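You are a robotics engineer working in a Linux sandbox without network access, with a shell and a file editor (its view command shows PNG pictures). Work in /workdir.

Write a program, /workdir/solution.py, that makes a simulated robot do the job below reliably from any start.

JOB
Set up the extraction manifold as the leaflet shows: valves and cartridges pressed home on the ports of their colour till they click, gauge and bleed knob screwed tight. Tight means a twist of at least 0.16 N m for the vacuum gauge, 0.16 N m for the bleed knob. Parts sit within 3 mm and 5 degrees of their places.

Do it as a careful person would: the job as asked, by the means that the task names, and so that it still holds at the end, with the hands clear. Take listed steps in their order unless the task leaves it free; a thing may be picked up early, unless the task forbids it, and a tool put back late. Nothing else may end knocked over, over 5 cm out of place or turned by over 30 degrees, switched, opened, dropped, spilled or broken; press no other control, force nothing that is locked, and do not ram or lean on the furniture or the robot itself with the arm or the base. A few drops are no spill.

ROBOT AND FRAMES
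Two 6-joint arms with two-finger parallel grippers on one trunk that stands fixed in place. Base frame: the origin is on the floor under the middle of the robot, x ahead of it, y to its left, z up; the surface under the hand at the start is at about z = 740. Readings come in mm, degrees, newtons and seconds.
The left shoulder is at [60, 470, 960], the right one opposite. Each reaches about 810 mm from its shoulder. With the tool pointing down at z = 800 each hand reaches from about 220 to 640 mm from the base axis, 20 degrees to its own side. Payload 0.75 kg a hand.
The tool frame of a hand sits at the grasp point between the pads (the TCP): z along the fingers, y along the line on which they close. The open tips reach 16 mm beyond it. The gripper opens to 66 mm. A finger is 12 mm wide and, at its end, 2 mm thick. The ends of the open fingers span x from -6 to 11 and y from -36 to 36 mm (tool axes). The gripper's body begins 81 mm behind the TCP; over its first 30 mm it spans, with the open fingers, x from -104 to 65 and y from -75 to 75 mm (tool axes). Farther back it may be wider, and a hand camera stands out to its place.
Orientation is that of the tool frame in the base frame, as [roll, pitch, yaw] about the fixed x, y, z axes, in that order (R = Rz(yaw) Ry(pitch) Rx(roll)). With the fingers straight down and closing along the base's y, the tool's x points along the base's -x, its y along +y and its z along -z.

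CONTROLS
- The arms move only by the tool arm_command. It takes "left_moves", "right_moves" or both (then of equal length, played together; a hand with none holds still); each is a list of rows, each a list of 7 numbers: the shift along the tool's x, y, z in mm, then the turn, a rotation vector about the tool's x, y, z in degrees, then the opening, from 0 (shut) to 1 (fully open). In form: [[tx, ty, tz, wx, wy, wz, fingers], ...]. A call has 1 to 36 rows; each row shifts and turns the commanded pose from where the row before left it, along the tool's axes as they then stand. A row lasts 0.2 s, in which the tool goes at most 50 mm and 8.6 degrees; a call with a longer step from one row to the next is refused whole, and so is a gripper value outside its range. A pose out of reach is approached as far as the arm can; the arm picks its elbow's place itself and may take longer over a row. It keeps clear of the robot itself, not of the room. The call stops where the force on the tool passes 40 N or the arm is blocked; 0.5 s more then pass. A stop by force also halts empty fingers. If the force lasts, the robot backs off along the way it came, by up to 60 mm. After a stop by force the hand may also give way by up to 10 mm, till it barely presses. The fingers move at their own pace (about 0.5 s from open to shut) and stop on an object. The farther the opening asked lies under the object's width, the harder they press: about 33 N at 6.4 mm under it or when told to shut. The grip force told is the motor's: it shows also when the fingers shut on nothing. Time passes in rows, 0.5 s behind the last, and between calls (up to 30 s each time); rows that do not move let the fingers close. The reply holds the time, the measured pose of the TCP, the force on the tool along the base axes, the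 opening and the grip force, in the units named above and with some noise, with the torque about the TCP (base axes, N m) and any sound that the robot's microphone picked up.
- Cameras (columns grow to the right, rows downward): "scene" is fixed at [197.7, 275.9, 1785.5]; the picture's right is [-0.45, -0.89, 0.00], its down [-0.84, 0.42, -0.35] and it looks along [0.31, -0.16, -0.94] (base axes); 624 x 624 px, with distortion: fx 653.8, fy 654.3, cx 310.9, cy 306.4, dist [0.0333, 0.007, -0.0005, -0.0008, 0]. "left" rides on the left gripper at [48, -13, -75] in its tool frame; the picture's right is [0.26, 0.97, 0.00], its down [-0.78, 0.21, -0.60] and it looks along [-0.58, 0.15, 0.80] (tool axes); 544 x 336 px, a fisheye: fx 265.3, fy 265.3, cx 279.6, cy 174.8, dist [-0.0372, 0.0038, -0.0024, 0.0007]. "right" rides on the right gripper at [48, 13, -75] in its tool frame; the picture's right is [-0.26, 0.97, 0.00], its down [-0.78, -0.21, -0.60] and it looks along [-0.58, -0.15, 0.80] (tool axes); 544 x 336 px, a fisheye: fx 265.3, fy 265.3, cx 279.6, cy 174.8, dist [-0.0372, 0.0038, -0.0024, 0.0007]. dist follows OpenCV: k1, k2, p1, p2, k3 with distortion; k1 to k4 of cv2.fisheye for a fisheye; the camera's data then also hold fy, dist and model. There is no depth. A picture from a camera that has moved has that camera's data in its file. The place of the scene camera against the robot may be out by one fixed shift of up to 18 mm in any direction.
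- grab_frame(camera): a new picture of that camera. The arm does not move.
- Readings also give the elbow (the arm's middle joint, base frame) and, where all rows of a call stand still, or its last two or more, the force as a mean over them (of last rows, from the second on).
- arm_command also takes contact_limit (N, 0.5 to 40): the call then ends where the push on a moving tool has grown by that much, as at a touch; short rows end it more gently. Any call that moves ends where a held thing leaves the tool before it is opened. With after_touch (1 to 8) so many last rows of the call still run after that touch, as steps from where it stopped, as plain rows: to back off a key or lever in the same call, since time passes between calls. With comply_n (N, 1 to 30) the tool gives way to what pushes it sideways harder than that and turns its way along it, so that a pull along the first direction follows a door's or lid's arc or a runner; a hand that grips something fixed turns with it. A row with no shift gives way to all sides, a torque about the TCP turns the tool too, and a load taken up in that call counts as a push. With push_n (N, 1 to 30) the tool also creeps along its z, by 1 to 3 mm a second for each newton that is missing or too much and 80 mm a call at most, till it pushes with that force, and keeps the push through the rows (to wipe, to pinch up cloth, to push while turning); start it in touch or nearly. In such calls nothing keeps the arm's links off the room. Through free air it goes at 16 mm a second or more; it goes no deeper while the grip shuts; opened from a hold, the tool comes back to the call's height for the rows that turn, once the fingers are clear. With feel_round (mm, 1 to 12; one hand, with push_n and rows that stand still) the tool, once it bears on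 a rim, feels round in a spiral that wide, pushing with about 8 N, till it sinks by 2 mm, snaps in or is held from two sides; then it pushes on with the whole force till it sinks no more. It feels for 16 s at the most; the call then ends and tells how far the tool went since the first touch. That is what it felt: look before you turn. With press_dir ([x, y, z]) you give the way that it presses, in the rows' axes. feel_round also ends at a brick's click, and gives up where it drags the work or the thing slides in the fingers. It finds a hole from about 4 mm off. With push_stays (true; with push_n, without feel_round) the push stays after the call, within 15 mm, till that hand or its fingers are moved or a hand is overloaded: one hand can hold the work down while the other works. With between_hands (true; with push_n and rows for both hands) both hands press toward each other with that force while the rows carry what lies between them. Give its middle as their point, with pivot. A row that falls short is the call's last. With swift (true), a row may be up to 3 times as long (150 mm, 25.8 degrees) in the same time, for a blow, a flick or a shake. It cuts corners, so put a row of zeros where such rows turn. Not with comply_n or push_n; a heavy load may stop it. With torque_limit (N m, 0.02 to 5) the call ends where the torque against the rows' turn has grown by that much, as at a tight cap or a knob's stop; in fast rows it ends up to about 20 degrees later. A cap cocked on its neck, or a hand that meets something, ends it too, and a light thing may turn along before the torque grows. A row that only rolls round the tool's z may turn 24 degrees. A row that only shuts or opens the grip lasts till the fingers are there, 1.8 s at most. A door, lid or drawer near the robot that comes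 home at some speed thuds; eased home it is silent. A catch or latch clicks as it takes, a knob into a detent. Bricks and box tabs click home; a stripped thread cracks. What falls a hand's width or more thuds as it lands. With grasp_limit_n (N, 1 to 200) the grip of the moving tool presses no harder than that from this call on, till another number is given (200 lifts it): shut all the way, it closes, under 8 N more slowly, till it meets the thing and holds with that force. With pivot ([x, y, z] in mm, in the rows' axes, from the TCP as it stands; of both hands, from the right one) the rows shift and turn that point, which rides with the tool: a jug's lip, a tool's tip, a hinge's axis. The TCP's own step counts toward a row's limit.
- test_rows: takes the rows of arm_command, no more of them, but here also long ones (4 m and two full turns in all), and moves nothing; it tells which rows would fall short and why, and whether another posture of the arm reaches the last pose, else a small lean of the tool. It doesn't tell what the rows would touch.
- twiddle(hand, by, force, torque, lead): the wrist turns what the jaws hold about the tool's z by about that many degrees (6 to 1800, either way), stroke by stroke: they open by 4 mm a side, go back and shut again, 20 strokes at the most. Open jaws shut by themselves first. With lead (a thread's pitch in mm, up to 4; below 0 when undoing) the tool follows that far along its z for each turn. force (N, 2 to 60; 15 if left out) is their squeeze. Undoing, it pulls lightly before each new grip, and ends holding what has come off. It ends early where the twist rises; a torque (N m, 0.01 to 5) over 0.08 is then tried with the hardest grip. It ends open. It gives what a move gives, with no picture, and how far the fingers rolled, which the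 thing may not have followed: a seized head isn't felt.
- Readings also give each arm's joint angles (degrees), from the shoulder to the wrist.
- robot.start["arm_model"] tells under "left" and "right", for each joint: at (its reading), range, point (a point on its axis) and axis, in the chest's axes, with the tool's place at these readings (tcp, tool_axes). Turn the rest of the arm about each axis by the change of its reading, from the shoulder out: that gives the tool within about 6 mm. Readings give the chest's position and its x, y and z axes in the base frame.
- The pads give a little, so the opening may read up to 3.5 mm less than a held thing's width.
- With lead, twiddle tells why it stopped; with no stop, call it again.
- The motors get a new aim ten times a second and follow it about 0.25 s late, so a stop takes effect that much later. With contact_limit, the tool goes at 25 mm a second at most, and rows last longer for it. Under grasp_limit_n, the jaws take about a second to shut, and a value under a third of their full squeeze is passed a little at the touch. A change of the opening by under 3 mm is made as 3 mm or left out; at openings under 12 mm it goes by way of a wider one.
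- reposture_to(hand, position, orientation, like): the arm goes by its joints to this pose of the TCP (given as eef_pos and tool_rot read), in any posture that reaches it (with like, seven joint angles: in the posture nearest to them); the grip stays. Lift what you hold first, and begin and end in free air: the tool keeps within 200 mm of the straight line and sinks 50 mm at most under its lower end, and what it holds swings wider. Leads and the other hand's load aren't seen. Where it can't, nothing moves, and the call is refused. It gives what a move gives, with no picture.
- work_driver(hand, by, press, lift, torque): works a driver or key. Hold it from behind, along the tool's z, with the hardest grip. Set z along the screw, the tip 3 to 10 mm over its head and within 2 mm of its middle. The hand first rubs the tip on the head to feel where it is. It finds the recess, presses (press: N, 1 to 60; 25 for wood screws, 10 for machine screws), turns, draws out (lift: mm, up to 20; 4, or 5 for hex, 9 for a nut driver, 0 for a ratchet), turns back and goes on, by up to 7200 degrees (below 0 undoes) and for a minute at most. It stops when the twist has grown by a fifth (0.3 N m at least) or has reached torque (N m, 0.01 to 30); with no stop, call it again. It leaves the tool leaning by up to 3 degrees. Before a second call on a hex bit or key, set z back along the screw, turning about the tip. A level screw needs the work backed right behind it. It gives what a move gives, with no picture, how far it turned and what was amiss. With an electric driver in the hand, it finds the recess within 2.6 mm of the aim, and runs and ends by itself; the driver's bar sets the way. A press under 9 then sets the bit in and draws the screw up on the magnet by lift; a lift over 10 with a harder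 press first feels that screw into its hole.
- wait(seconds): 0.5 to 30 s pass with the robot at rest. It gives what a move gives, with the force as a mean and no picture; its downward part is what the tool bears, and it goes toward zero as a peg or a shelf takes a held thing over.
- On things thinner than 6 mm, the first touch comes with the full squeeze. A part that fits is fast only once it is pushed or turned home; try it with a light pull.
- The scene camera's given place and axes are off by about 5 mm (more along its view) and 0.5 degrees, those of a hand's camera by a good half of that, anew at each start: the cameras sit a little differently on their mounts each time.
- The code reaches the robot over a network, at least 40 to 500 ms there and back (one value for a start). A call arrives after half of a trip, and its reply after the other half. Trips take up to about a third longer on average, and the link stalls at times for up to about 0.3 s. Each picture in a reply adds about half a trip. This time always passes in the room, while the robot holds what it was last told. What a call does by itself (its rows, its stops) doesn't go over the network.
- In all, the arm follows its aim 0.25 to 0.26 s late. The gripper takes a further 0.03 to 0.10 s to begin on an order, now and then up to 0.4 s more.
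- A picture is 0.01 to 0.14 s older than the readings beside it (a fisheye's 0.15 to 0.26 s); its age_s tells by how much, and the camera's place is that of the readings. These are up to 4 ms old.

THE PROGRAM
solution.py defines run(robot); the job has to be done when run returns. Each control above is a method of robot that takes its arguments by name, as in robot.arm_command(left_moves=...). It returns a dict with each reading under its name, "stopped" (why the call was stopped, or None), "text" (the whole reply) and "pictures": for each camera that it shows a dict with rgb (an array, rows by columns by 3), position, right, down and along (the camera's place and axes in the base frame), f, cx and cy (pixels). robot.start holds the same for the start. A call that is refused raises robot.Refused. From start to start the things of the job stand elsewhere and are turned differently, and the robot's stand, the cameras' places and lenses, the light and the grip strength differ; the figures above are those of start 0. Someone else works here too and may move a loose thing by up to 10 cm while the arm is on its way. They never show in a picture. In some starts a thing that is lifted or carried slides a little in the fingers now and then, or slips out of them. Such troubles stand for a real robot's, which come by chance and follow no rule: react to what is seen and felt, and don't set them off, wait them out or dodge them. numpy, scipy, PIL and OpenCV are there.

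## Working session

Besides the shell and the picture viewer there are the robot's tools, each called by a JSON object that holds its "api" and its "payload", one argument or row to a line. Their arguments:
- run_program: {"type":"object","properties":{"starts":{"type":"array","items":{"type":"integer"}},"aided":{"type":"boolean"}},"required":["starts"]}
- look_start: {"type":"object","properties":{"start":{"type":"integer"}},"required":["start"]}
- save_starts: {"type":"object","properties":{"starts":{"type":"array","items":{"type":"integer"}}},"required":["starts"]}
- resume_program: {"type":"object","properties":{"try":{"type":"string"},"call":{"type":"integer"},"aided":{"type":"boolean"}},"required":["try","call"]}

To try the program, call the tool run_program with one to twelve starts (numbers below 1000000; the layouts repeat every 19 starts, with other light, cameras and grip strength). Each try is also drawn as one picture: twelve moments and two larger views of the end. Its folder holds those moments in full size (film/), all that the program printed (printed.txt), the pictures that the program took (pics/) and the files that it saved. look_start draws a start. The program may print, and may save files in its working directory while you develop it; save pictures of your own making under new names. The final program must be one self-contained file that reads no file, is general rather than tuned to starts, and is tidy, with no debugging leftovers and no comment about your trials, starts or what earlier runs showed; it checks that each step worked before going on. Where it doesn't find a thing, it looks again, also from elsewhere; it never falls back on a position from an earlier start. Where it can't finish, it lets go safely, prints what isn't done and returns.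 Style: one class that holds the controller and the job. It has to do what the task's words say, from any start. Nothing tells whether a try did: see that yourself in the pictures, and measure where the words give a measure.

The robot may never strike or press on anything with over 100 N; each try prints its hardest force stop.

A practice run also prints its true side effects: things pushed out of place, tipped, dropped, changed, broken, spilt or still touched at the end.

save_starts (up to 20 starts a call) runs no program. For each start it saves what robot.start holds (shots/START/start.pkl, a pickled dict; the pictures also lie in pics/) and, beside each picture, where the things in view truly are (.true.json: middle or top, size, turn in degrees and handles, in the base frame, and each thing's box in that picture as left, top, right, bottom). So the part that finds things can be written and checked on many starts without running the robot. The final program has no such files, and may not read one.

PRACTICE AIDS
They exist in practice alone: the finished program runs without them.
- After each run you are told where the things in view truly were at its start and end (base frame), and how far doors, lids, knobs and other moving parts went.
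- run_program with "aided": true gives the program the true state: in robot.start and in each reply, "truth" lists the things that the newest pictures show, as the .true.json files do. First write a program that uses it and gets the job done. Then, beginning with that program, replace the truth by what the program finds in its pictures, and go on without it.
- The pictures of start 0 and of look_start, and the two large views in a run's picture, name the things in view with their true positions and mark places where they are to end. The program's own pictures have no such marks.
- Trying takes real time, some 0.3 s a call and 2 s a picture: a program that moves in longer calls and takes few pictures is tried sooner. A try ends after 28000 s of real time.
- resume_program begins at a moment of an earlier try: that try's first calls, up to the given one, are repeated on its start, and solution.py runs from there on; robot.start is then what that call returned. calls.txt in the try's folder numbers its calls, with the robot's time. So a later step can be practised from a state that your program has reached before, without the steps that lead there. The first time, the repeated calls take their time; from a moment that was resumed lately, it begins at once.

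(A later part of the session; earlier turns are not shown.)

```bash
cd /workdir && cat p_things.py p_fit.py
```

```text
# ---------------------------------------------------------------- the kit (origin in the middle of each foot, z up)

HUES = {"red": (1, -0.55, -0.45), "yellow": (0.55, 0.35, -0.9), "green": (-0.9, 0.85, 0.05), "blue": (-0.7, -0.25, 0.95)}
ON_WHITE = {"red": (-0.3, -1, -1), "yellow": (-0.1, -0.35, -1), "green": (-1, -0.5, -0.85), "blue": (-1, -0.7, -0.15)}
BRASS, AMBER = HUES["yellow"], (0.6, -0.6, -1)
PORTS = {"red": -75.0, "yellow": -35.0, "green": 35.0, "blue": 75.0}
ROW = (-69.0, -23.0, 23.0, 69.0)
FLOOR, RIM, BLOCK_TOP, THREAD_FOOT, STUD_TOP, THREAD_TOP = 11.0, 104.0, 47.3, 49.5, 58.0, 60.0
LID_TOP, LID_LIP, RACK_TOP, HOLE_FLOOR, VALVE_TOP, TIP = 19.0, 6.0, 30.0, 5.0, 31.0, 10.0
GUIDES = {"stand": 11.7, "tray": 8.6, "rack": 23.5}  # how deep their holes are
STUDS = {"knob": (143.5, -33.3, 3.55), "gauge": (143.5, 33.0, 4.4)}


def inside_out(edges):
    """The same edges with the tone on their other side."""
    return edges * np.repeat([1, 1, -1, 1, 1, 1], 3)


def dark_slab(x0, x1, y0, y1, top):
    sides = (x0, x1, y0, y1)
    return shape([oblong(*sides, top, DARK, -1), oblong(*sides, 0, DARK, 1), oblong(*sides, top, LIGHT, 1),
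                  posts(*sides, 0, top, DARK)], boxes=[(*sides, 0, top)])


def tank_shape():
    outer, inner, block = (-108, 108, -48.2, 48.2), (-100, 100, -40.2, 40.2), (108, 166.8, -49.6, 49.6)
    edges = [oblong(*outer, RIM, DARK, -1), oblong(*outer, RIM - 1.9, DARK, 1), oblong(*inner, RIM, LIGHT, 1),
             oblong(*inner, RIM - 1.9, LIGHT, -1), oblong(*block, BLOCK_TOP, DARK, -1), oblong(*block, 0, DARK, 1),
             posts(*block, 0, BLOCK_TOP, DARK)]
    for x, y, radius in STUDS.values():
        edges += [circle(x, y, STUD_TOP, radius, BRASS, -1, 14), circle(x, y, BLOCK_TOP, radius, BRASS, 1, 14)]
    studs = [(*stud, BLOCK_TOP, STUD_TOP) for stud in STUDS.values()]
    glass = [(-108, -100, -48, 48, 0, RIM), (100, 108, -48, 48, 0, RIM), (-108, 108, -48, -40, 0, RIM),
             (-108, 108, 40, 48, 0, RIM)]
    seal = [(*wall[:4], RIM - 1.9, RIM) for wall in glass]
    return shape(edges, [(*stud, BRASS) for stud in studs], [(*block, 0, BLOCK_TOP)] + seal, studs, glass)


def rack_shape():
    edges = [oblong(-98, 98, -38, 38, RACK_TOP, LIGHT)] + [circle(x, 0, RACK_TOP - 1.5, 11.6, DARK) for x in PORTS.values()]
    return shape(edges, (), [(-98, 98, -38, 38, 0, RACK_TOP - 1.5)], [(0, 0, 5.5, RACK_TOP, 82), (0, 0, 8.5, 64, 82)])


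def lid_shape():
    handle = (-6.8, 6.8, -24.5, 24.5)
    edges = [oblong(-111, 111, -51, 51, LID_TOP, LIGHT), oblong(*handle, 40.3, DARK, -1),
             oblong(*handle, LID_TOP, DARK, 1), posts(*handle, LID_TOP, 40.3, DARK)]
    for colour, x in PORTS.items():
        edges += [circle(x, 0, LID_TOP, 13.25, ON_WHITE[colour]), inside_out(circle(x, 0, LID_TOP, 4.1, ON_WHITE[colour], 0, 10))]
    return shape(edges, boxes=[(*handle, LID_TOP, 40), (-111, 111, -51, 51, 8, LID_TOP)])


def vial_shape():
    edges = [circle(0, 0, 72, 10.7, AMBER, -1, 60), circle(0, 0, 72, 9.1, DARK, 1, 60), circle(0, 0, 58.3, 10.9, DARK, 1, 60),
             circle(0, 0, 45.8, 10.9, LIGHT, 1, 60), circle(0, 0, 0, 10.7, AMBER, 1)]
    return shape(edges, [(0, 0, 10.8, 1, 45.8, AMBER)], drums=[(0, 0, 11, 0, 72)])


def valve_shape(colour):
    hue = HUES[colour]
    edges = [circle(0, 0, 31, 8.3, hue, -1, 32), circle(0, 0, 31, 8.3, LIGHT, 1, 32), circle(0, 0, 30.3, 2.5, DARK, 0, 8),
             circle(0, 0, 10.1, 8.38, hue, 1, 32)]
    return shape(edges, [(0, 0, 8.38, 10.1, 31, hue)], drums=[(0, 0, 8.4, 10, 31)])


def cartridge_shape(colour):
    hue = HUES[colour]
    edges = [circle(0, 0, 75, 10.55, LIGHT), circle(0, 0, 75, 5.9, DARK, 0, 16), circle(0, 0, 33.2, 8.03, hue, 1, 32),
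             inside_out(circle(0, 0, 63.9, 8.03, hue, 1, 32))]
    return shape(edges, [(0, 0, 8.03, 33.2, 63.9, hue)], drums=[(0, 0, 8.0, 10, 75), (0, 0, 10.5, 73, 75)])


def gauge_shape():
    dial = circle(0, 0, 33, 19.45, LIGHT, 0, 48)
    dial[:, 12:15] = unit(dial[:, :3] * [1, 1, 0]) + 0.3 * UP  # its far side is the gauge's silhouette, unless seen from above
    edges = [dial, circle(0, 0, 33, 19.6, EITHER, -1, 32), circle(0, 0, 33, 1.9, DARK, 0, 10), circle(0, 0, 14.45, 22, EITHER, 1, 48)]
    return shape(edges, [(0, 0, 22, 15, 30, EITHER)], drums=[(0, 0, 22, 14.5, 33)])


def knob_shape():
    return shape([circle(0, 0, 19, 12.6, BRASS, -1, 32), circle(0, 0, 0, 12.6, BRASS, 1, 32)],
                 [(0, 0, 12.8, 0, 19, BRASS)], drums=[(0, 0, 13, 0, 19)])


def kit():
    """Every thing's shape, and for those packed in a holder, the holder and the place in it."""
    things = {"tank": tank_shape(), "rack": rack_shape(), "lid": lid_shape(), "gauge": gauge_shape(), "knob": knob_shape(),
              "stand": dark_slab(-95.3, 95.3, -20.8, 20.8, 17.7), "tray": dark_slab(-90, 90, -47.2, 47.2, 17.6)}
    packed = {}
    for number, (x, valve, cartridge) in enumerate(zip(ROW, ("yellow", "blue", "red", "green"), ("green", "red", "blue", "yellow"))):
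        for name, model, holder, at in ((f"vial {number + 1}", vial_shape(), "stand", (x, 0, 6)),
                                        (f"{valve} valve", valve_shape(valve), "tray", (x, -25, 9)),
                                        (f"{cartridge} cartridge", cartridge_shape(cartridge), "tray", (x, 25, 9))):
            things[name], packed[name] = model, (holder, at)
    return things, packed


OWNERS = {"tank": "left", "rack": "left", "stand": "left", "lid": "left", "tray": "right", "gauge": "right", "knob": "right"}
# How each kind of thing is handled. at, width: where it is pinched. higher: how much higher that may be. lean: the
# hand's least. spare: extra opening on the way in and out. hover: where it waits over its socket's mouth.
# entry: how deep it goes to stand, under that push.
FIELDS = ("at", "higher", "width", "weight", "lean", "spare", "hover", "entry", "push")
KINDS = {kind: dict(zip(FIELDS, values)) for kind, values in {
    "rack": (73, 5, 16.0, 2.5, 16, 12, 13, 5.0, 0),
    "vial": (64, 5, 22.0, 0.2, 16, 10, 14, 4.0, 3),
    "knob": (12, 10, 26.0, 0.1, 16, 10, 14, 4.0, 5),
    "gauge": (23, 10, 44.0, 0.6, 16, 9, 14, 4.5, 5),
    "lid": (31, 5, 13.5, 4.3, 16, 12, 14, 4.5, 0),
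    "valve": (24, 5, 16.8, 0.0, 20, 16, 12, 2.8, 9),
    "cartridge": (30, 10, 16.0, 0.1, 20, 16, 12, 2.3, 9)}.items()}


def kind_of(name):
    return next(KINDS[word] for word in name.split() if word in KINDS)


# ---------------------------------------------------------------- outlines and their fit to a picture
# An outline is a table of edge points. Columns: place, tangent, outward direction, the normals of two
# faces that must both look at the camera, and the colour step from outside to inside ("tone").

LIGHT, DARK, EITHER = (1, 1, 1), (-1, -1, -1), (0, 0, 0)
WIDEST = 110  # the farthest that an outline is slid, in pixels
SWELL = np.array([0.3, 0.75])  # by how many pixels blur may make a grey or a coloured thing look larger or smaller


def edge_table(place, tangent, outward, first, second, tone):
    return np.hstack(np.broadcast_arrays(place, unit(tangent), unit(outward), first, second, unit(tone)))


def stroke(a, b, outward, first, second, tone, step=5.0):
    a, b = np.array(a, float), np.array(b, float)
    count = max(2, int(np.linalg.norm(b - a) / step + 0.37))
    return edge_table(a + np.outer((np.arange(count) + 0.5) / count, b - a), b - a, outward, first, second, tone)


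def level_edge(out, side):
    """Outward direction and facing normals of a level edge: any (0), near the camera (1) or far from it (-1)."""
    return (out - 3 * UP, out, out) if side > 0 else (out - side * UP, UP, -out if side else UP)


def circle(x, y, z, radius, tone, side=0, count=24):
    a = (np.arange(count) + 0.5) * 2 * np.pi / count
    out = np.stack([np.cos(a), np.sin(a), 0 * a], 1)
    return edge_table(out * radius + [x, y, z], np.cross(UP, out), *level_edge(out, side), tone)


def oblong(x0, x1, y0, y1, z, tone, side=0, step=5.0):
    corners = np.array([[x0, y0, z], [x1, y0, z], [x1, y1, z], [x0, y1, z]], float)
    return np.vstack([stroke(a, b, *level_edge(unit(np.cross(b - a, UP)), side), tone, step)
                      for a, b in zip(corners, np.roll(corners, -1, 0))])


def posts(x0, x1, y0, y1, z0, z1, tone, step=5.0):
    """The upright edges of a box, where they are part of its silhouette."""
    parts = []
    for x, nx in ((x0, np.array([-1.0, 0, 0])), (x1, np.array([1.0, 0, 0]))):
        for y, ny in ((y0, np.array([0, -1.0, 0])), (y1, np.array([0, 1.0, 0]))):
            parts += [stroke([x, y, z0], [x, y, z1], nx + ny, s * nx, -s * ny, tone, step) for s in (1, -1)]
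    return np.vstack(parts)


def shape(edges, walls=(), boxes=(), drums=(), glass=()):
    """Fixed edges, round walls (x, y, radius, z0, z1, tone) and solids; all but glass ones hide edges."""
    return {"edges": np.vstack(edges), "walls": list(walls), "boxes": list(boxes), "drums": list(drums),
            "glass": list(glass)}


def joined(model, parts):
    """A model with upright parts (model, place) standing in it."""
    whole = {key: list(value) for key, value in model.items()}
    whole["edges"] = np.vstack([model["edges"]] + [part["edges"] + np.r_[at, np.zeros(15)] for part, at in parts])
    for part, (x, y, z) in parts:
        for key in ("walls", "drums"):
            whole[key] += [(a + x, b + y, r, z0 + z, z1 + z, *rest) for a, b, r, z0, z1, *rest in part[key]]
        whole["boxes"] += [tuple(np.array(box) + np.repeat([x, y, z], 2)) for box in part["boxes"]]
    return whole


def hidden(model, eye, points):
    """Which points lie behind one of the model's solids."""
    way = points - eye
    way = np.where(np.abs(way) < 1e-6, 1e-6, way)
    end = 1 - 1.0 / np.linalg.norm(way, axis=1)
    behind = np.zeros(len(points), bool)
    for box in model["boxes"]:
        low, high = (np.array(box[0::2]) + 0.2 - eye) / way, (np.array(box[1::2]) - 0.2 - eye) / way
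        behind |= np.minimum(low, high).max(1).clip(0) < np.minimum(np.maximum(low, high).min(1), end)
    for x, y, radius, z0, z1 in model["drums"]:
        off = eye[:2] - [x, y]
        a, b = (way[:, :2] ** 2).sum(1), way[:, :2] @ off
        root = np.sqrt(np.maximum(b * b - a * (off @ off - (radius - 0.3) ** 2), 0))
        low, high = (z0 + 0.2 - eye[2]) / way[:, 2], (z1 - 0.2 - eye[2]) / way[:, 2]
        enter = np.maximum((-b - root) / a, np.minimum(low, high)).clip(0)
        behind |= enter < np.minimum(np.minimum((-b + root) / a, np.maximum(low, high)), end)
    return behind


def visible_edges(model, eye):
    parts = [model["edges"]]
    for x, y, radius, z0, z1, tone in model["walls"]:
        off = eye[:2] - [x, y]
        distance = np.linalg.norm(off)
        if distance > 1.3 * radius:
            for sign in (1, -1):
                a = np.arctan2(off[1], off[0]) + sign * np.arccos(radius / distance)
                out = np.array([np.cos(a), np.sin(a), 0])
                foot, face = out * radius + [x, y, 0], np.append(unit(off), 0)
                parts.append(stroke(foot + UP * z0, foot + UP * z1, out, face, face, tone, 2.0))
    table = np.vstack(parts)
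    to_eye = unit(eye - table[:, :3])
    table = table[((to_eye * table[:, 9:12]).sum(1) > 0.02) & ((to_eye * table[:, 12:15]).sum(1) > 0.02)]
    return table[~hidden(model, eye, table[:, :3])]


def draw_outline(view, model, pose):
    """The edges that the view should show: their table, pixels and outward directions in the picture."""
    to_camera = inverse(view["pose"]) @ pose
    table = visible_edges(model, inverse(to_camera)[:3, 3])
    pixels, along, out = (project(view, carry(to_camera, table[:, :3] + 0.2 * way))
                          for way in (0, table[:, 3:6], table[:, 6:9]))
    normal = unit((along - pixels)[:, ::-1] * [1, -1])
    normal *= np.sign((normal * (out - pixels)).sum(1))[:, None]
    keep = is_free(view, pixels)
    return table[keep], pixels[keep], normal[keep]


def find_edges(view, pixels, normal, tone, window):
    """How far along each normal the nearest strong step of the wanted tone lies, and if there is one."""
    steps = np.arange(-window - 1.5, window + 1.6, 0.5)
    line = pixels[:, None] + steps[:, None] * normal[:, None]
    across = normal[:, None, ::-1] * [1, -1]
    either = ~tone.any(1, keepdims=True)
    level = np.einsum("nkc,nc->nk", sum(sample(view["image"], line + s * across) for s in (-1, 0, 1)) / 3, tone + either * unit(LIGHT))
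    drop = level[:, :-4] - level[:, 4:]
    drop = np.where(either, np.abs(drop), drop)
    mid, at = drop[:, 1:-1], steps[3:-3]
    peak = (mid >= drop[:, :-2]) & (mid >= drop[:, 2:]) & (mid > 0.035) & is_free(view, line[:, 3:-3])
    merit = np.where(peak, np.sqrt(np.abs(mid)) * np.exp(-(at / (window + 0.5)) ** 2), 0)
    best, rows = merit.argmax(1), np.arange(len(pixels))
    before, top, after = drop[rows, best], drop[rows, best + 1], drop[rows, best + 2]
    return at[best] + 0.25 * (after - before) / np.maximum(2 * top - before - after, 1e-6), merit.max(1) > 0


def pixel_rates(view, pose, points):
    """Change of each point's pixel for a twist of the pose round its origin (n x 2 x 6)."""
    to_camera, world = inverse(view["pose"]), carry(pose, points)
    pixels = project(view, carry(to_camera, world))
    slide = np.stack([project(view, carry(to_camera, world + 0.05 * way)) - pixels for way in np.eye(3)], 2) / 0.05
    return np.concatenate([slide, np.cross((world - pose[:3, 3])[:, None], slide)], 2)


def agreement(view, tone, way):
    """A padded map of how well each pixel's surroundings show a step of this tone in one of 16 directions."""
    maps = view.setdefault("maps", {})
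    if tone not in maps:
        dy, dx = np.gradient(cv2.GaussianBlur(view["image"] @ np.float32(tone if any(tone) else unit(LIGHT)), (0, 0), 1.0))
        weight = view["free"] / (np.hypot(dx, dy) + 0.012)
        maps[tone] = dx * weight, dy * weight
    if (tone, way) not in maps:
        angle = way * np.pi / 8
        agree = (-maps[tone][0] * np.cos(angle) - maps[tone][1] * np.sin(angle)).clip(0 if any(tone) else -1)
        maps[tone, way] = np.pad((255 * agree ** 4).astype(np.uint16), WIDEST)
    return maps[tone, way]


def search(view, model, guesses, radius):
    """Slides each guess's outline over the picture; gives (score, guess, pixel shift), best first."""
    results, radius = [], int(min(radius, WIDEST))
    for guess in guesses:
        table, pixels, normal = draw_outline(view, model, guess)
        if len(table) < 8:
            continue
        total = np.zeros((2 * radius + 1, 2 * radius + 1), np.uint16)
        chosen = np.unique(np.linspace(0, len(table) - 1, 150).astype(int))
        ways = np.rint(np.arctan2(normal[chosen, 1], normal[chosen, 0]) * 8 / np.pi).astype(int) % 16
        corners = np.rint(pixels[chosen]).astype(int) + WIDEST - radius
        for tone, way, (u, v) in zip(table[chosen, 15:].tolist(), ways.tolist(), corners.tolist()):
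            total += agreement(view, tuple(tone), way)[v:v + 2 * radius + 1, u:u + 2 * radius + 1]
        v, u = np.unravel_index(total.argmax(), total.shape)
        results.append((total[v, u] / 255 / (len(chosen) + 12), guess, np.array([u, v], float) - radius))
    return sorted(results, key=lambda result: -result[0])


def fit(view, model, centre, prior, guess, shift):
    """Fits a pose to the picture's edges, from a shifted guess. Gives it with its covariance and its support."""
    pose, hold = guess, np.linalg.inv(prior)
    table, pixels, _ = draw_outline(view, model, guess)
    for _ in range(3):
        rates = pixel_rates(view, pose, table[:, :3]).reshape(-1, 6)
        miss = (pixels + shift - project(view, carry(inverse(view["pose"]) @ pose, table[:, :3]))).ravel()
        trust = 3.0 / (len(table) + 1)
        step = np.linalg.solve(trust * rates.T @ rates + hold, trust * rates.T @ miss + hold @ gap_between(pose, centre))
        pose = twisted(pose, step, pose[:3, 3])
    firm, swell = np.pad(hold, (0, 2)) + np.diag(np.r_[np.zeros(6), SWELL ** -2]), np.zeros(2)
    for window in (6, 5, 4, 3, 2, 1.5, 1.5):
        table, pixels, normal = draw_outline(view, model, pose)
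        if len(table) < 8:
            return None
        grey = np.ptp(table[:, 15:], axis=1) == 0
        rates = np.c_[np.einsum("nk,nkj->nj", normal, pixel_rates(view, pose, table[:, :3])), grey, ~grey]
        miss, found = find_edges(view, pixels + normal * (rates[:, 6:] @ swell)[:, None], normal, table[:, 15:], window)
        back, step = np.r_[gap_between(pose, centre), -swell], np.zeros(8)
        for scale in (window / 2, window / 3, window / 4):
            weight = found / (1 + ((miss - rates @ step) / max(scale, 0.6)) ** 2) ** 2 / max(scale, 1.2) ** 2
            evidence = rates.T @ (rates * weight[:, None])
            step = np.linalg.solve(evidence + firm, rates.T @ (weight * miss) + firm @ back)
        pose, swell = twisted(pose, step[:6], pose[:3, 3]), (swell + step[6:]).clip(-2 * SWELL, 2 * SWELL)
    good, away = found & (np.abs(miss - rates @ step) < 1.0), gap_between(pose, centre)
    return {"pose": pose, "doubt": np.linalg.inv(evidence + firm)[:6, :6], "share": good.mean(), "count": int(good.sum()),
            "surprise": away @ hold @ away}


def merit(one, strictness=0.5):
    return one["count"] * one["share"] - strictness * one["surprise"]


def best_fit(fits):
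    return max(filter(None, fits), key=merit, default=None)


def locate(view, model, centre, prior):
    """Tries the shapes that the outline may have under the prior, and fits the most promising ones."""
    points = draw_outline(view, model, centre)[0][:, :3]
    if len(points) < 8:
        return None
    root = np.linalg.cholesky(prior)
    moves = pixel_rates(view, centre, points) @ root
    _, sizes, ways = np.linalg.svd((moves - moves.mean(0)).reshape(-1, 6) / np.sqrt(len(points)), full_matrices=False)
    pitch = 2.5
    while np.prod(2 * np.rint(2.5 * sizes / pitch) + 1) > 300:
        pitch *= 1.15
    grids = [np.arange(-n, n + 1) * pitch / max(size, 1e-6) for size, n in zip(sizes, np.rint(2.5 * sizes / pitch))]
    guesses = [twisted(centre, root @ ways.T @ sigmas, centre[:3, 3])
               for sigmas in itertools.product(*grids) if np.linalg.norm(sigmas) < 3.6]
    ranked = search(view, model, guesses, 3.2 * np.linalg.norm(moves.mean(0), 2) + 2)
    return best_fit(fit(view, model, centre, prior, guess, shift)
                    for _, guess, shift in ranked[:4] + [(0, centre, np.zeros(2))])
```

```bash
cd /workdir && cat p_core.py p_move.py
```

```text
# ---------------------------------------------------------------- the controller and the job

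HANDS = ("left", "right")
SIDE = {"left": 1, "right": -1}
OTHER = {"left": "right", "right": "left"}
REACH, EASY_REACH = 586.0, 552.0  # from shoulder to wrist
GIVE = np.array([0, 0.23, 0.15, 0.4, 0.4, 0])  # degrees that a joint yields to 1 N m
TIGHT = 0.16  # N m
SQUEEZE = {"knob": 200, "gauge": 25}  # grips at which the pads slip at about twice that twist
TRIES = 5
WRING = 25  # degrees to each side by which a part is turned out of a port
PLAY = doubt([1.0, 1.0, 0.05], [0.03, 0.03, 0.4])  # how far a touch may jog a thing that stands


def work_area(hand):
    """The middles of the patches of table that a hand can reach."""
    return [np.array([x, SIDE[hand] * y, TABLE]) for y in (165, 495, -165) for x in (370, 700) if x + y > 100 and x - y < 800]


class Trouble(Exception):
    """A step did not go as planned."""


class ManifoldJob:
    """Keeps one estimate of arms, cameras and things, moves the arms by it and does the leaflet's steps."""

    def __init__(self, robot):
        self.robot, self.now = robot, robot.start
        self.shapes, self.packed = kit()
        self.nodes, self.spread, self.arms = {}, np.zeros((0, 0)), {}
        self.holds, self.barred, self.lost, self.unsure, self.clicks = {}, {}, set(), [], 0
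        chest = frame(self.now["chest position"], square_up(np.transpose(self.now["chest axes"])))
        for hand in HANDS:
            chain = make_chain(self.now["arm_model"][hand], chest)
            read = self.read_pose(hand)
            given = inverse(read) @ make_view(self.now["pictures"][hand])["pose"]
            self.arms[hand] = {"chain": chain, "joints": chain["at"], "seen at": chain["at"], "given": given,
                               "command": shifted(read, 5 * UP), "bias": np.zeros(6), "opening": 1.0, "offsets": np.zeros(6),
                               "slot": self.new_slot(np.diag(np.radians([0.9, 0.7, 0.9, 2.3, 2, 2.3]) ** 2))}
            about = lever(frame(chain["shoulder"]), np.eye(4))
            self.add(hand + " base", None, np.eye(4), about @ doubt(2.5, 0.3) @ about.T)
            self.add(hand, hand + " base", np.eye(4), doubt(0.8, 0.25))
            self.add(hand + " camera", hand, given, doubt(3.2, 0.3))
        self.add("scene camera", None, make_view(self.now["pictures"]["scene"])["pose"], doubt(10, 0.5))
        self.take_in(self.now)

    # ------------------------------------------------------------ the estimate: a tree of poses with one covariance

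    def new_slot(self, spread):
        size = len(self.spread)
        self.spread = np.pad(self.spread, (0, 6))
        self.spread[size:, size:] = spread
        return slice(size, size + 6)

    def add(self, name, parent, local, spread):
        """Puts a thing at a pose on its parent, forgetting what was known about it."""
        slot = self.nodes[name]["slot"] if name in self.nodes else self.new_slot(spread)
        self.spread[slot], self.spread[:, slot] = 0, 0
        self.spread[slot, slot] = spread
        self.nodes[name] = {"parent": parent, "local": local, "slot": slot}

    def loosen(self, name, spread):
        slot = self.nodes[name]["slot"]
        self.spread[slot, slot] += spread

    def trace(self, name):
        """A node's pose, and its twist for each error in the estimate."""
        if name is None:
            return np.eye(4), np.zeros((6, len(self.spread)))
        node = self.nodes[name]
        pose, rates = self.trace(node["parent"])
        if name in self.arms:
            arm = self.arms[name]
            link, joint_rates = forward(arm["chain"], arm["joints"] + arm["offsets"])
            rates = lever(pose, pose @ link) @ rates
            rates[:, arm["slot"]] += spin(pose) @ joint_rates
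            pose = pose @ link
        rates = lever(pose, pose @ node["local"]) @ rates
        pose = pose @ node["local"]
        rates[:, node["slot"]] += spin(pose)
        return pose, rates

    def pose(self, name):
        return self.trace(name)[0]

    def relation(self, name, other):
        """Both poses, and the twist of the first against the other for each error in the estimate."""
        (pose, rates), (base, base_rates) = self.trace(name), self.trace(other)
        return pose, base, rates - lever(base, pose) @ base_rates

    def hand_to(self, name, parent, spread):
        """From now on the thing rides with another parent."""
        pose, base, link = self.relation(name, parent)
        node, change = self.nodes[name], np.eye(len(self.spread))
        change[node["slot"]] = spin(pose).T @ link
        self.spread = change @ self.spread @ change.T
        node["parent"], node["local"] = parent, inverse(base) @ pose
        self.loosen(name, spread)

    def lose(self, name):
        self.hand_to(name, None, doubt(30, 10))
        self.lost.add(name)

    def correct(self, change):
        for node in self.nodes.values():
            node["local"] = nudged(node["local"], change[node["slot"]])
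        for arm in self.arms.values():
            arm["offsets"] = arm["offsets"] + change[arm["slot"]]

    def children(self, parent):
        return [name for name, node in self.nodes.items() if node["parent"] == parent and name in self.shapes]

    def things(self):
        return [name for name in self.nodes if name in self.shapes]

    def held(self, hand):
        return next(iter(self.children(hand)), None)

    # ------------------------------------------------------------ looking

    def snap(self, camera):
        """A new picture, with the fingers masked and the arm's joints brought up to its moment."""
        view = make_view(self.robot.grab_frame(camera=camera)["pictures"][camera])
        view["camera"] = camera + " camera"
        if camera in self.arms:
            arm, slot = self.arms[camera], self.nodes[camera]["slot"]
            arm["joints"] = backward(arm["chain"], view["pose"] @ inverse(arm["given"]), arm["joints"])
            keep = 0.97 * np.exp(-np.linalg.norm(arm["joints"] - arm["seen at"]) / np.radians(60))
            arm["seen at"] = arm["joints"]
            self.nodes[camera]["local"] = blend(np.eye(4), self.nodes[camera]["local"], keep)
            self.spread[slot] *= keep
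            self.spread[:, slot] *= keep
            self.loosen(camera, (1 - keep ** 2) * doubt(0.8, 0.25))
            view["free"] = view["lens"] = lit_area(view["rgb"])
            to_camera = inverse(self.nodes[view["camera"]]["local"])
            for side, piece in itertools.product((1, -1), FINGER):
                blank_out(view, carry(to_camera, finger_points(hull_points(piece, 20), side, self.gap(camera))))
                blank_out(view, carry(to_camera, finger_points(piece, side, self.gap(camera))))
        return view

    def outline(self, view, name):
        """The edges of a thing, and of what is packed in it, that nothing hides from the view's camera."""
        inside = [child for child in self.children(name) if name in ("stand", "tray")]
        model = joined(self.shapes[name], [(self.shapes[child], self.nodes[child]["local"][:3, 3]) for child in inside])
        pose, eye = self.pose(name), self.pose(view["camera"])[:3, 3]
        table = visible_edges(model, carry(inverse(pose), eye))
        for other in self.things():
            if other != name and other not in inside:
                back = inverse(self.pose(other))
                table = table[~hidden(self.shapes[other], carry(back, eye), carry(back @ pose, table[:, :3]))]
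        return shape([table])

    def measure(self, view, name, least=0.6, model=None, leeway=None):
        """Fits a thing's outline in a view and, if enough of it is found, corrects the estimate.

        The leeway is how far it may have moved unnoticed; it is granted if that fits clearly better."""
        model = model or self.outline(view, name)
        pose, view["pose"], link = self.relation(name, view["camera"])
        prior = link @ self.spread @ link.T + (doubt(0.08, 0.04) if view["fisheye"] else doubt(1.0, 0.2))
        found = locate(view, model, pose, prior)
        if leeway is not None and (found is None or found["share"] < 0.97 or found["surprise"] > 15):
            wide = prior + spin(pose) @ leeway @ spin(pose).T
            moved = locate(view, model, pose, wide)
            if moved and moved["share"] >= least and (found is None or merit(moved, 1.0) > 1.1 * merit(found, 1.0) + 3):
                self.loosen(name, leeway)
                found, prior = moved, wide
        if found is None or found["share"] < least or found["count"] < 14 or found["surprise"] > 45:
            return False
        gain = self.spread @ link.T @ np.linalg.inv(prior)
        seen = inverse(view["pose"]) @ found["pose"]
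        for _ in range(3 if view["fisheye"] else 1):
            self.correct(gain @ gap_between(self.pose(name), self.pose(view["camera"]) @ seen))
        self.spread -= gain @ (prior - found["doubt"]) @ gain.T
        self.spread = (self.spread + self.spread.T) / 2
        return True

    def slip(self, name, shift, turn_degrees):
        """The doubt of a held thing that may have slid and pivoted between the pads."""
        local = self.nodes[name]["local"]
        closing = np.array([0.0, 1.0, 0.0])
        pads = frame(PINCH, square_up(np.stack([np.cross(closing, local[:3, 2]), closing, local[:3, 2]], 1)))
        rates = spin(local).T @ lever(pads, local) @ spin(pads)
        return rates @ doubt(shift * np.array([0.4, 0.1, 1]), turn_degrees * np.array([0.5, 1, 0.5])) @ rates.T

    def sight_fingers(self, hand):
        """Finds where the hand's camera truly sits, from the fingers in its picture."""
        view = self.snap(hand)
        view["free"] = view["lens"]
        return self.measure(view, hand, 0.8, finger_outline(self.gap(hand)))

    def find(self, view, name, spots):
        """Searches a picture for a thing, within 165 mm of each of the spots."""
        view["pose"] = self.pose(view["camera"])
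        root = "tank" if self.nodes.get(name, {}).get("parent") else name
        level = TABLE if root == name else self.pose(name)[2, 3]
        flat, pitch = (plumb_view(view, (*spots[0][:2], level)), 55) if view["fisheye"] else (view, 110)
        model = joined(self.shapes[name], [(self.shapes[part], at) for part, (holder, at) in self.packed.items()
                                           if holder == name and self.nodes.get(part, {"parent": name})["parent"] == name])
        steps = np.arange(-110, 111, pitch)
        places = [(spot[0] + x, spot[1] + y, level) for spot in spots for x in steps for y in steps]
        yaws = {"knob": [0], "gauge": [0], "rack": range(-180, 0, 5), "stand": range(-180, 0, 5)}.get(name, range(-180, 180, 5))
        eye = view["pose"][:3, 3]
        ranked = search(flat, model, [upright(place, yaw) for place in places for yaw in yaws],
                        0.8 * pitch * flat["f"][0] / (eye[2] - level))
        found = best_fit(fit(flat, model, guess, doubt([60, 60, 8], [0.5, 0.5, 6]), guess, shift) for _, guess, shift in ranked[:12])
        if found is None or found["share"] < 0.55:
            return False
        at = found["pose"][:3, 3]
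        pose = upright(eye + (at - eye) * (level - eye[2]) / (at[2] - eye[2]), yaw_of(found["pose"]))
        if root != name:
            pose = pose @ inverse(self.pose(name)) @ self.pose(root)
        self.add(root, None, pose, doubt([20, 20, 0.3], [0.1, 0.1, 4]))
        for part, (holder, at) in self.packed.items():
            if holder == name and part not in self.nodes:
                self.add(part, name, frame(at), doubt([0.3, 0.3, 0.1], 0.4))
        return self.measure(view, name, 0.5)

    # ------------------------------------------------------------ readings

    def read_pose(self, hand):
        return frame(self.now[hand + "_eef_pos"], Rotation.from_euler("xyz", self.now[hand + "_tool_rot"], degrees=True).as_matrix())

    def gap(self, hand):
        return self.now[hand + "_finger_gap"]

    def take_in(self, reply):
        self.now = reply
        self.clicks += "heard: snap" in reply.get("text", "")
        for hand, arm in self.arms.items():
            arm["joints"] = backward(arm["chain"], self.read_pose(hand), np.radians(reply[hand + "_joint angles"])[arm["chain"]["real"]])

    # ------------------------------------------------------------ moving (poses are true ones, as far as they are known)

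    def joints_for(self, hand, goal, near=None):
        """The joint readings at which the tool is at the goal."""
        arm = self.arms[hand]
        local = inverse(self.pose(hand + " base")) @ goal @ inverse(self.nodes[hand]["local"])
        return backward(arm["chain"], local, (arm["joints"] if near is None else near) + arm["offsets"]) - arm["offsets"]

    def outreach(self, hand, goal):
        """The way from the shoulder to where the wrist would be."""
        chain = self.arms[hand]["chain"]
        return carry(goal, chain["wrist"]) - carry(self.nodes[hand + " base"]["local"], chain["shoulder"])

    def stretch(self, hand, goal):
        return np.linalg.norm(self.outreach(hand, goal))

    def bend(self, hand, goal):
        """How many degrees the tool would be off the forearm's line, or off the side where the wrist flips."""
        out, (upper, fore) = self.outreach(hand, goal), self.arms[hand]["chain"]["links"]
        far, ahead = np.linalg.norm(out), unit(out * [1, 1, 0])
        slope = np.arcsin(out[2] / far) - np.arccos(min((far ** 2 + fore ** 2 - upper ** 2) / (2 * far * fore), 1))
        under = goal[:3, 2] @ (np.sin(slope) * ahead - np.cos(slope) * UP)
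        aside = abs(goal[:3, 2] @ np.cross(UP, ahead))
        return np.degrees(np.arcsin(min(np.hypot(under, aside) if under > 0 else max(aside + 0.3 * under, 0), 1)))

    def drawn_in(self, hand, goal, reach=REACH):
        """The goal, moved level toward the shoulder as far as needed to reach it."""
        out = self.outreach(hand, goal)
        spare = np.sqrt(max(reach ** 2 - out[2] ** 2, 0)) - np.linalg.norm(out[:2])
        return shifted(goal, min(spare, 0) * np.append(unit(out[:2]), 0))

    def slack(self, hand, joints, push=0.0):
        """How far each joint sags from its aim while the tool pushes down so hard, and how far friction makes it trail."""
        chain = self.arms[hand]["chain"]
        pose, rates = forward(chain, joints)
        wrist, body, tip = (-(lever(pose, pose @ frame(point)) @ rates)[2] for point in (chain["wrist"], (0, 0, -100), PINCH))
        load = 0.00981 * (0.7 * wrist + 0.9 * body)
        load[1] += 0.00981 * (wrist[1] - wrist[2])
        weight = kind_of(self.held(hand))["weight"] if self.held(hand) else 0.0
        return (np.radians(load * [0, 0.12, 0.05, 0, 0, 0] + 0.001 * GIVE * (weight - push) * tip),
                np.radians([0.17, 0.57 + 0.05 * abs(load[1]), 0.9 - 0.11 * abs(load[2]), 0.1, 0.2, 0.2]))

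    def aim(self, hand):
        """Where the motors are told to be; a stop leaves them an offset that bears the arm's weight."""
        arm = self.arms[hand]
        return backward(arm["chain"], arm["command"], arm["joints"]) + arm["bias"]

    def send(self, hand, steps, **options):
        """Plays a row for each step: an aim for the joints, a new opening in mm, or None to hold still."""
        arm, rows = self.arms[hand], []
        for step in steps:
            if np.isscalar(step):
                arm["opening"] = float(np.clip(step / FULL_GAP, 0, 1))
            start = arm["command"]
            goal = forward(arm["chain"], step - arm["bias"])[0] if np.ndim(step) else start
            twist = gap_between(start, goal)
            count = int(max(np.linalg.norm(twist[:3]) / 48, np.linalg.norm(twist[3:]) / np.radians(8.5))) + 1
            for share in np.arange(1, count + 1) / count:
                part = inverse(arm["command"]) @ blend(start, goal, share)
                row = np.round(np.r_[part[:3, 3], np.degrees(turn_of(part))], 4)
                rows.append([*row.tolist(), arm["opening"]])
                arm["command"] = nudged(arm["command"], np.r_[row[:3], np.radians(row[3:])])
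        for first in range(0, len(rows), 36):
            self.take_in(self.robot.arm_command(**{hand + "_moves": rows[first:first + 36]}, **options))
            stopped = self.now["stopped"] or ("out of reach" if "out of reach" in self.now["text"] else None)
            if stopped:
                arm["command"], arm["bias"] = self.read_pose(hand), -self.slack(hand, arm["joints"])[0]
            name = self.held(hand)
            if name and self.gap(hand) < kind_of(name)["width"] - 7:
                self.lose(name)
                raise Trouble(f"the {name} slipped out of the fingers")
            if stopped:
                return stopped
        return None

    def follow(self, hand, steps, relax=True, **options):
        """Like send, but through poses, with sag and friction made up for. Learns from what the end misses by."""
        arm = self.arms[hand]
        joints, aims, resting = arm["joints"], [], True
        for step in steps:
            if not np.ndim(step):
                aims.append(step)
                resting = True
                continue
            before, joints = joints, self.joints_for(hand, step, joints)
            sag, drag = self.slack(hand, joints)
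            push = drag * np.clip((joints - before) / np.radians(0.04), -1, 1)
            if resting and len(steps) > 1:
                aims.append(before - sag + push)
            aims.append(joints - sag + push)
            resting = False
        stopped = self.send(hand, aims + [None, None, joints - sag][:3 if relax else 1], **options)
        if not stopped:
            believed = backward(arm["chain"], arm["command"], arm["joints"])
            arm["command"] = forward(arm["chain"], believed + 0.4 * np.clip(arm["joints"] - joints, -0.02, 0.02))[0]
        return stopped

    def glide(self, hand, *goals, pace=30.0, opening=None, **options):
        """Takes the wrist along straight lines to the goals, easing in and out."""
        wrist, poses = frame(self.arms[hand]["chain"]["wrist"]), []
        for start, goal in zip([self.pose(hand), *goals], goals):
            twist = gap_between(start, goal)
            count = int(1.4 * max(np.linalg.norm(twist[:3]), 280 * np.linalg.norm(twist[3:])) / pace) + 1
            shares = (1 - np.cos(np.pi * np.arange(1, count + 1) / count)) / 2
            shares = 0.75 * shares + 0.25 * np.arange(1, count + 1) / count
            poses += [blend(start @ wrist, goal @ wrist, share) @ inverse(wrist) for share in shares]
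        return self.follow(hand, poses if opening is None else [opening, *poses], **options)

    def settle(self, hand, goal, point=PINCH, within=0.5, tries=6):
        """Corrects the tool until a point on it is where the goal has it. Gives what it still misses by."""
        for attempt in range(tries + 1):
            miss = carry(goal, point) - carry(self.pose(hand), point)
            if attempt == tries or np.linalg.norm(miss * [1, 1, 0.4]) < within or self.glide(hand, goal, pace=8):
                break
        return miss

    def swung(self, hand, aim, point, by):
        """The aim with a point on the tool swung sideways round the wrist, whose joints have little friction."""
        chain = self.arms[hand]["chain"]
        pose = forward(chain, aim)[0]
        wrist = carry(pose, chain["wrist"])
        out = carry(pose, point) - wrist
        swing = np.cross(out, by - UP * (by @ out) / out[2]) / (out @ out)
        return backward(chain, twisted(pose, np.r_[0, 0, 0, swing], wrist), aim)

    def creep(self, hand, point, by):
        """Moves a point on the tool a few mm by shoulder and wrist alone; the elbow's friction would spoil it."""
        arm, aim = self.arms[hand], self.aim(hand)
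        if by[2]:
            pose, rates = forward(arm["chain"], arm["joints"])
            way = (lever(pose, pose @ frame(point)) @ rates)[:3, 1]
            sag, drag = self.slack(hand, arm["joints"])
            aim[1] = arm["joints"][1] + by[2] / way[2] - sag[1] + drag[1] * np.sign(by[2] / way[2])
            by = by - way * by[2] / way[2]
        aim = self.swung(hand, aim, point, by)
        roll = np.radians([0, 0, 0, 0, 0, 2])  # small steps are only followed while some joint is on the move
        return self.send(hand, [aim + roll, aim - roll, aim])

    def trim(self, hand, goal, point=PINCH, within=0.5, tries=6):
        """Nudges the tool sideways until a point on it is over where the goal has it."""
        for attempt in range(tries + 1):
            miss = (carry(goal, point) - carry(self.pose(hand), point)) * [1, 1, 0]
            if attempt == tries or np.linalg.norm(miss) < within:
                return np.linalg.norm(miss)
            self.creep(hand, point, 0.8 * miss)

    def press(self, hand, goal, push, aside=np.zeros(3)):
        """Leans down on what keeps the tool from the goal, with all joints loaded so that the push is straight."""
        joints = self.joints_for(hand, goal)
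        sag, drag = self.slack(hand, joints, push)
        aim = joints - sag + drag * np.clip((self.slack(hand, joints)[0] - sag) / np.radians(0.1), -1, 1)
        return self.send(hand, [*np.linspace(self.aim(hand), self.swung(hand, aim, PINCH, aside), 5)[1:], None])

    def rise(self, hand, height):
        """Lifts the tool. A stretched arm moves its shoulder and then its elbow: together, their friction reads as a blow."""
        start, arm = self.pose(hand), self.arms[hand]
        if self.stretch(hand, start) < EASY_REACH + 12:
            return self.glide(hand, shifted(start, UP * height), pace=8)
        joints, aims = arm["joints"], []
        for shoulder, elbow in ((-6.0 - height / 11, -0.2), (0.2, 11.0)):
            change = np.radians([0, shoulder, elbow, 0, -shoulder - elbow, 0])
            for share in np.linspace(0, 1, 10):
                sag, drag = self.slack(hand, joints + share * change)
                aims.append(joints + share * change - sag + 0.7 * drag * np.sign(change))
            joints = joints + change
        return self.send(hand, aims + [None, joints - sag])

    def set_fingers(self, hand, opening, **options):
        self.send(hand, [opening], **options)

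    def route(self, hand, goal):
        """The poses through which the hand, and what it holds, goes over everything on the table."""
        start, held = self.pose(hand), self.held(hand)
        top = max([TABLE + RIM] + [self.pose(name)[2, 3] + height_of(self.shapes[name]) for name in self.things() if name != held])
        level = top + 30 + (start[2, 3] - self.pose(held)[2, 3] if held else 20)
        ends = [shifted(pose, UP * max(level - pose[2, 3], 0)) for pose in (start, goal)]
        ways = [self.drawn_in(hand, end, EASY_REACH) for end, pose in zip(ends, (start, goal)) if pose[2, 3] < level - 5]
        if np.linalg.norm((goal - start)[:2, 3]) < 50:
            ways = []
        if min(self.bend(hand, blend(*ends, share)) for share in np.linspace(0.1, 0.9, 9)) < 10:
            middle = blend(*ends, 0.5)
            ways = [self.drawn_in(hand, pose) for pose in (ends[0], tool_pose(middle[:3, 3], heading_of(middle), 0), ends[1])]
        return [*ways, self.drawn_in(hand, goal)]

    def travel(self, hand, goal, **options):
        """Goes to a pose in free air; more slowly with a heavy load, or after a stop."""
        heavy = self.held(hand) and kind_of(self.held(hand))["weight"] > 3
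        for pace in (12, 8, 6) if heavy else (30, 12, 6):
            if not self.glide(hand, *self.route(hand, goal), pace=pace, **options):
                return
        raise Trouble(f"the {hand} arm was stopped on its way")

    def park(self, hand):
        shoulder = self.arms[hand]["chain"]["shoulder"]
        heading = SIDE[hand] * 70
        goal = upright(shoulder, heading) @ tool_pose((200, 0, 70), 0, 0)
        if np.linalg.norm((goal - self.pose(hand))[:3, 3]) > 40:
            self.travel(hand, tool_pose(shoulder + [230, 0, 70], 0, 0))
            self.glide(hand, goal, pace=45)
```

```bash
cd /workdir && sed -n 1,250p p_job.py
```

```text
    # ------------------------------------------------------------ finding things

    def survey(self):
        for hand in HANDS:
            self.park(hand)
            for opening in (FULL_GAP, 30):
                self.set_fingers(hand, opening)
                self.sight_fingers(hand)
        view = self.snap("scene")
        for name in [name for name, hand in OWNERS.items() if not self.find(view, name, work_area(hand))]:
            self.seek(name)

    def seek(self, name):
        """Looks for a missing thing round its last place and then all over, with the scene camera and with a hand's."""
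        hand = OWNERS.get(name) or ("left" if self.pose(name)[1, 3] > 0 else "right")
        for spots in ([self.pose(name)[:3, 3]] if name in self.nodes else [], work_area(hand)):
            for other in HANDS:
                self.park(other)
            if spots and self.find(self.snap("scene"), name, spots):
                return
            for spot, side in itertools.product(spots, (0, 35, -35)[:3 // max(len(spots), 1) or 1]):
                way = spot - self.arms[hand]["chain"]["shoulder"]
                heading = np.degrees(np.arctan2(way[1], way[0])) + side
                self.travel(hand, tool_pose(carry(upright(spot, heading), (-120, 0, 210)), heading, 0))
                if self.find(self.snap(hand), name, [spot]):
                    return
        raise Trouble(f"the {name} was not found")

    def look(self, hand, *names):
        """Measures things in a new picture of a hand's camera, the held one first. Gives those that were seen."""
        view, held, seen = self.snap(hand), self.held(hand), []
        if held:
            self.loosen(held, self.slip(held, 0.1, 0.15))
            if self.measure(view, held, leeway=self.slip(held, 2.0, 4.0)):
                seen.append(held)
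        return seen + [name for name in names if self.measure(view, name, leeway=2 * PLAY)]

    def expect(self, hand, *names):
        """Looks, and objects unless one of the things is where it should be."""
        if not set(names) & set(self.look(hand, *names)):
            self.lost.add(names[0])
            raise Trouble(f"the {names[0]} is not where it was")

    # ------------------------------------------------------------ planning a hold

    def room(self, goal, gap, places):
        """The least distance from the hand to the table and to the things at these places."""
        points = hand_points(gap)
        distances = [carry(goal, points)[:, 2].min() - TABLE]
        for name, pose in places.items():
            if np.linalg.norm((pose - goal)[:3, 3]) < 330:
                to_thing, model = inverse(pose) @ goal, self.shapes[name]
                distances += [distance_to(model, carry(to_thing, points)), distance_to(HOUSING, carry(inverse(to_thing), tips_of(model)))]
        return min(distances)

    def rate_hold(self, hand, goal, lift, gap, places):
        """How good a pose is for a hold: by the room round the hand, and by how easily the arm takes it up."""
        stretch = max(self.stretch(hand, goal), self.stretch(hand, shifted(goal, UP * lift)))
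        bend = min(self.bend(hand, backed_off(goal, height)) for height in (0, 60, 120))
        if stretch > REACH or bend < 11:
            return -100.0
        room, way = self.room(goal, gap, places), goal[:3, 3] - self.arms[hand]["chain"]["shoulder"]
        askew = abs(wrap(heading_of(goal) - np.degrees(np.arctan2(way[1], way[0]))))
        return min(room, 7) - 2 * max(1 - room, 0) - 0.02 * askew - 0.08 * max(stretch - EASY_REACH, 0) - 0.25 * max(22 - bend, 0)

    def plan(self, hand, name, mouth, depth):
        """Picks the hold with most room and least lean for taking a thing into a socket; a shallower one where it is cramped."""
        kind, source, target = kind_of(name), self.pose(name), shifted(mouth, -depth * UP)
        places = {other: self.pose(other) for other in self.things() if other != name}
        swing = (-WRING, 0, WRING) if self.is_plugged(name) else (0,)
        options = []
        for higher in range(0, kind["higher"] + 1, 5):
            hold = {**kind, "at": kind["at"] + higher, "spare": kind["spare"] - 0.3 * higher}
            gap = hold["width"] + hold["spare"]
            for lean in range(kind["lean"], 62, 4):
                @functools.cache
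                def taking(heading):
                    if any(abs(heading - barred) < 12 for barred in self.barred.get(name, ())):
                        return -100.0
                    return min(self.rate_hold(hand, pinch_pose(carry(source, UP * hold["at"]), heading + more, lean),
                                              0 if more else 20, gap, places) for more in swing)

                @functools.cache
                def leaving(heading):
                    return self.rate_hold(hand, pinch_pose(carry(target, UP * hold["at"]), heading, lean),
                                          depth + hold["hover"], gap, places)

                if name == "lid":
                    pairs = [(yaw_of(source) + side, yaw_of(target) + side) for side in (90, -90)]
                elif name == "rack":
                    pairs = [(heading + wrap(yaw_of(source) - yaw_of(target), 180), heading) for heading in range(-70, 71, 5)]
                else:
                    pairs = [[max(range(-85, 86, 5), key=rate) for rate in (taking, leaving)]]
                options += [{**hold, "lean": lean, "from": first - yaw_of(source), "to": second, "ease": taking(first),
                             "score": taking(first) + leaving(second) - 0.08 * lean - 0.3 * higher} for first, second in pairs]
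            best = max(options, key=lambda option: option["score"])
            if best["ease"] > 2:
                break
        if best["score"] < -25:
            raise Trouble(f"the {name} is out of reach")
        return best

    def arc(self, hand, name):
        """The lean and the two headings between which the hand has room to turn a thing on its stud."""
        kind, places = kind_of(name), {other: self.pose(other) for other in self.things() if other != name}
        point = carry(self.pose("tank"), (*STUDS[name][:2], BLOCK_TOP + kind["at"]))
        options = []
        for lean in range(20, 45, 4):
            for first in range(0, 90, 5):
                last = first
                while last < first + 95 and self.has_room(hand, point, last, lean, kind["width"] + 7, places):
                    last += 5
                options.append((last - first - 0.3 * lean, lean, first, last - 5))
        return max(options)[1:]

    def has_room(self, hand, point, heading, lean, gap, places):
        goal = pinch_pose(point, heading, lean)
        return self.stretch(hand, goal) < EASY_REACH + 15 and self.bend(hand, goal) > 15 and self.room(goal, gap, places) > 2.5

    # ------------------------------------------------------------ picking up and putting down

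    def is_plugged(self, name):
        return self.marks(name)[0] == "lid" and name != "lid"

    def marks(self, name):
        """What to measure in order to know where a thing is."""
        parent = self.nodes[name]["parent"]
        if parent in ("stand", "tray"):
            return [parent]
        if parent == "lid" or parent and "valve" in parent:
            return ["lid", name]
        return [name] if parent is None or name == "lid" else ["tank", name]

    def pick(self, hand, name, hold):
        marks, plugged = self.marks(name), self.is_plugged(name)

        def goal():
            return pinch_pose(carry(self.pose(name), UP * hold["at"]), hold["from"] + yaw_of(self.pose(name)), hold["lean"])

        above = height_of(self.shapes[name]) - hold["at"] + 14
        self.travel(hand, backed_off(goal(), above + 70), opening=FULL_GAP)
        self.expect(hand, *marks)
        self.glide(hand, self.drawn_in(hand, backed_off(goal(), above + 25)), pace=15)
        self.expect(hand, *marks)
        self.glide(hand, self.drawn_in(hand, backed_off(goal(), above), REACH + 8), pace=15, opening=hold["width"] + hold["spare"])
        self.expect(hand, *marks)
        self.glide(hand, goal(), pace=8)
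        self.look(hand, *marks)
        if np.linalg.norm(self.settle(hand, goal(), within=1.0, tries=3)) > 7:
            self.barred.setdefault(name, []).append(heading_of(goal()))
            raise Trouble(f"the hand does not get to the {name}")
        self.trim(hand, goal(), within=0.6, tries=4)
        self.set_fingers(hand, 0, grasp_limit_n=200)
        if abs(self.gap(hand) - hold["width"] + 1.2) > 3:
            self.lost.add(marks[0])
            raise Trouble(f"the {name} is not in the fingers")
        mouth = shifted(self.pose(name), UP * hold["entry"])
        self.holds[hand] = {**hold, "home": (self.nodes[name]["parent"], self.nodes[name]["local"], marks)}
        self.hand_to(name, hand, doubt([0.5, 0.5, 0.3], [0.5, 0.5, 1.5]))
        self.look(hand)
        if plugged:
            self.wring_out(hand, mouth)
        self.rise(hand, 20)
        self.look(hand)

    def wring_out(self, hand, mouth):
        """Draws a part out of a port by turning it to and fro; a plain pull would lift the lid."""
        start, angle = self.pose(hand), 0
        for attempt in range(4):
            poses = []
            for turn_to in (WRING, -WRING, WRING, -WRING, 0):
                poses += [twisted(start, np.r_[0, 0, 7 + attempt, 0, 0, np.radians(between)], mouth[:3, 3])
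                          for between in np.linspace(angle, turn_to, 2 + abs(turn_to - angle) // 7)[1:]]
                angle = turn_to
            self.follow(hand, poses)
            self.loosen("lid", PLAY)
            if self.pose(self.held(hand))[2, 3] > mouth[2, 3] + 2 and self.measure(self.snap(hand), "lid", 0.72):
                return
        raise Trouble(f"the {self.held(hand)} does not come out of its port")

    def fetch(self, hand, name, base, mouth, depth):
        """Takes a thing in hand, so held that it can go that deep into a socket of a base thing."""
        if self.held(hand) != name:
            self.park(OTHER[hand])
            hold = self.plan(hand, name, self.pose(base) @ frame(mouth), depth)
            if base == "tank":
                self.rehearse(hand, hold, mouth)
            self.pick(hand, name, hold)

    def rehearse(self, hand, hold, mouth):
        """Measures the tank with the empty hand from where the held thing will hide it."""
        for back, rise in ((70, 40), (35, 0), (0, 0)):
            point = carry(self.pose("tank"), mouth) + UP * (hold["at"] + hold["hover"] + rise)
            goal = pinch_pose(point, hold["to"], hold["lean"])
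            self.travel(hand, shifted(goal, -back * unit(goal[:3, 2] * [1, 1, 0])), opening=FULL_GAP)
            (self.expect if rise else self.look)(hand, "tank")

    def goal_for(self, hand, base, at):
        """The tool's pose at which the held thing is at a place on a base; a round thing is turned to suit the hold."""
        name, target = self.held(hand), self.pose(base) @ frame(at)
        back = inverse(self.nodes[name]["local"])
        off = self.holds[hand]["to"] - heading_of(target @ back)
        return target @ upright((0, 0, 0), {"lid": 0, "rack": 180 * np.rint(off / 180)}.get(name, off)) @ back

    def place_on(self, name, base):
        return carry(inverse(self.pose(base)), self.pose(name)[:3, 3])

    def set_in(self, hand, base, mouth, marks):
        """Brings the held thing over a socket and sinks it in lightly, as deep as it needs to be guided."""
        name, hold = self.held(hand), self.holds[hand]

        def goal(height, aside=(0, 0, 0)):
            return shifted(self.goal_for(hand, base, mouth), UP * height + aside)

        def height():
            return self.place_on(name, base)[2] - mouth[2]

        clear = max(TABLE + RIM + 12 - carry(self.pose(base), mouth)[2], 0) if "rack" in marks else 0
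        self.travel(hand, backed_off(goal(hold["hover"] + clear), 60))
        self.look(hand, *marks)
        for hover in sorted({hold["hover"] + clear, hold["hover"]}, reverse=True):
            self.glide(hand, self.drawn_in(hand, goal(hover), REACH + 8), pace=12)
            self.look(hand, *marks)
        for ahead, across in ((0, 0), (-1, 0), (1, 0), (0, 1), (0, -1), (-2, 0), (2, 0), (-3, 0), (3, 0)):
            aside = carry(upright((0, 0, 0), hold["to"]), (1.2 * ahead, 1.2 * across, 0))
            self.glide(hand, goal(5, aside), pace=4)
            self.look(hand, *marks)
            foot = self.nodes[name]["local"][:3, 3]
            self.creep(hand, foot, carry(goal(2, aside), foot) - carry(self.pose(hand), foot))
            self.trim(hand, goal(2, aside), foot, within=0.45)
            for _ in range(5):
                before = height()
                by = (carry(goal(0, aside), foot) - carry(self.pose(hand), foot)) * (0.7 if before > 0 else 0.3)
                self.creep(hand, foot, np.append(by[:2], -2.5 if before > 0.5 else -4.0))
                if height() < -hold["entry"] or before - height() < 0.4 and before < 1.5:
                    break
            for push in range(3, hold["push"] + 1, 2):
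                if height() > -hold["entry"]:
                    self.press(hand, self.goal_for(hand, base, self.place_on(name, base) - 0.5 * UP), push)
            self.look(hand, *marks)
            if height() < -0.75 * hold["entry"] and np.linalg.norm((self.place_on(name, base) - mouth)[:2]) < 6:
                return
        raise Trouble(f"the {name} does not go into its place")

    def lower(self, hand, base, seat):
        """Lets the held thing down its guide until it rests on its seat."""
        name = self.held(hand)
        for height in (40, 12, 3, -3):
            if self.place_on(name, base)[2] > seat[2] + height + 2:
```

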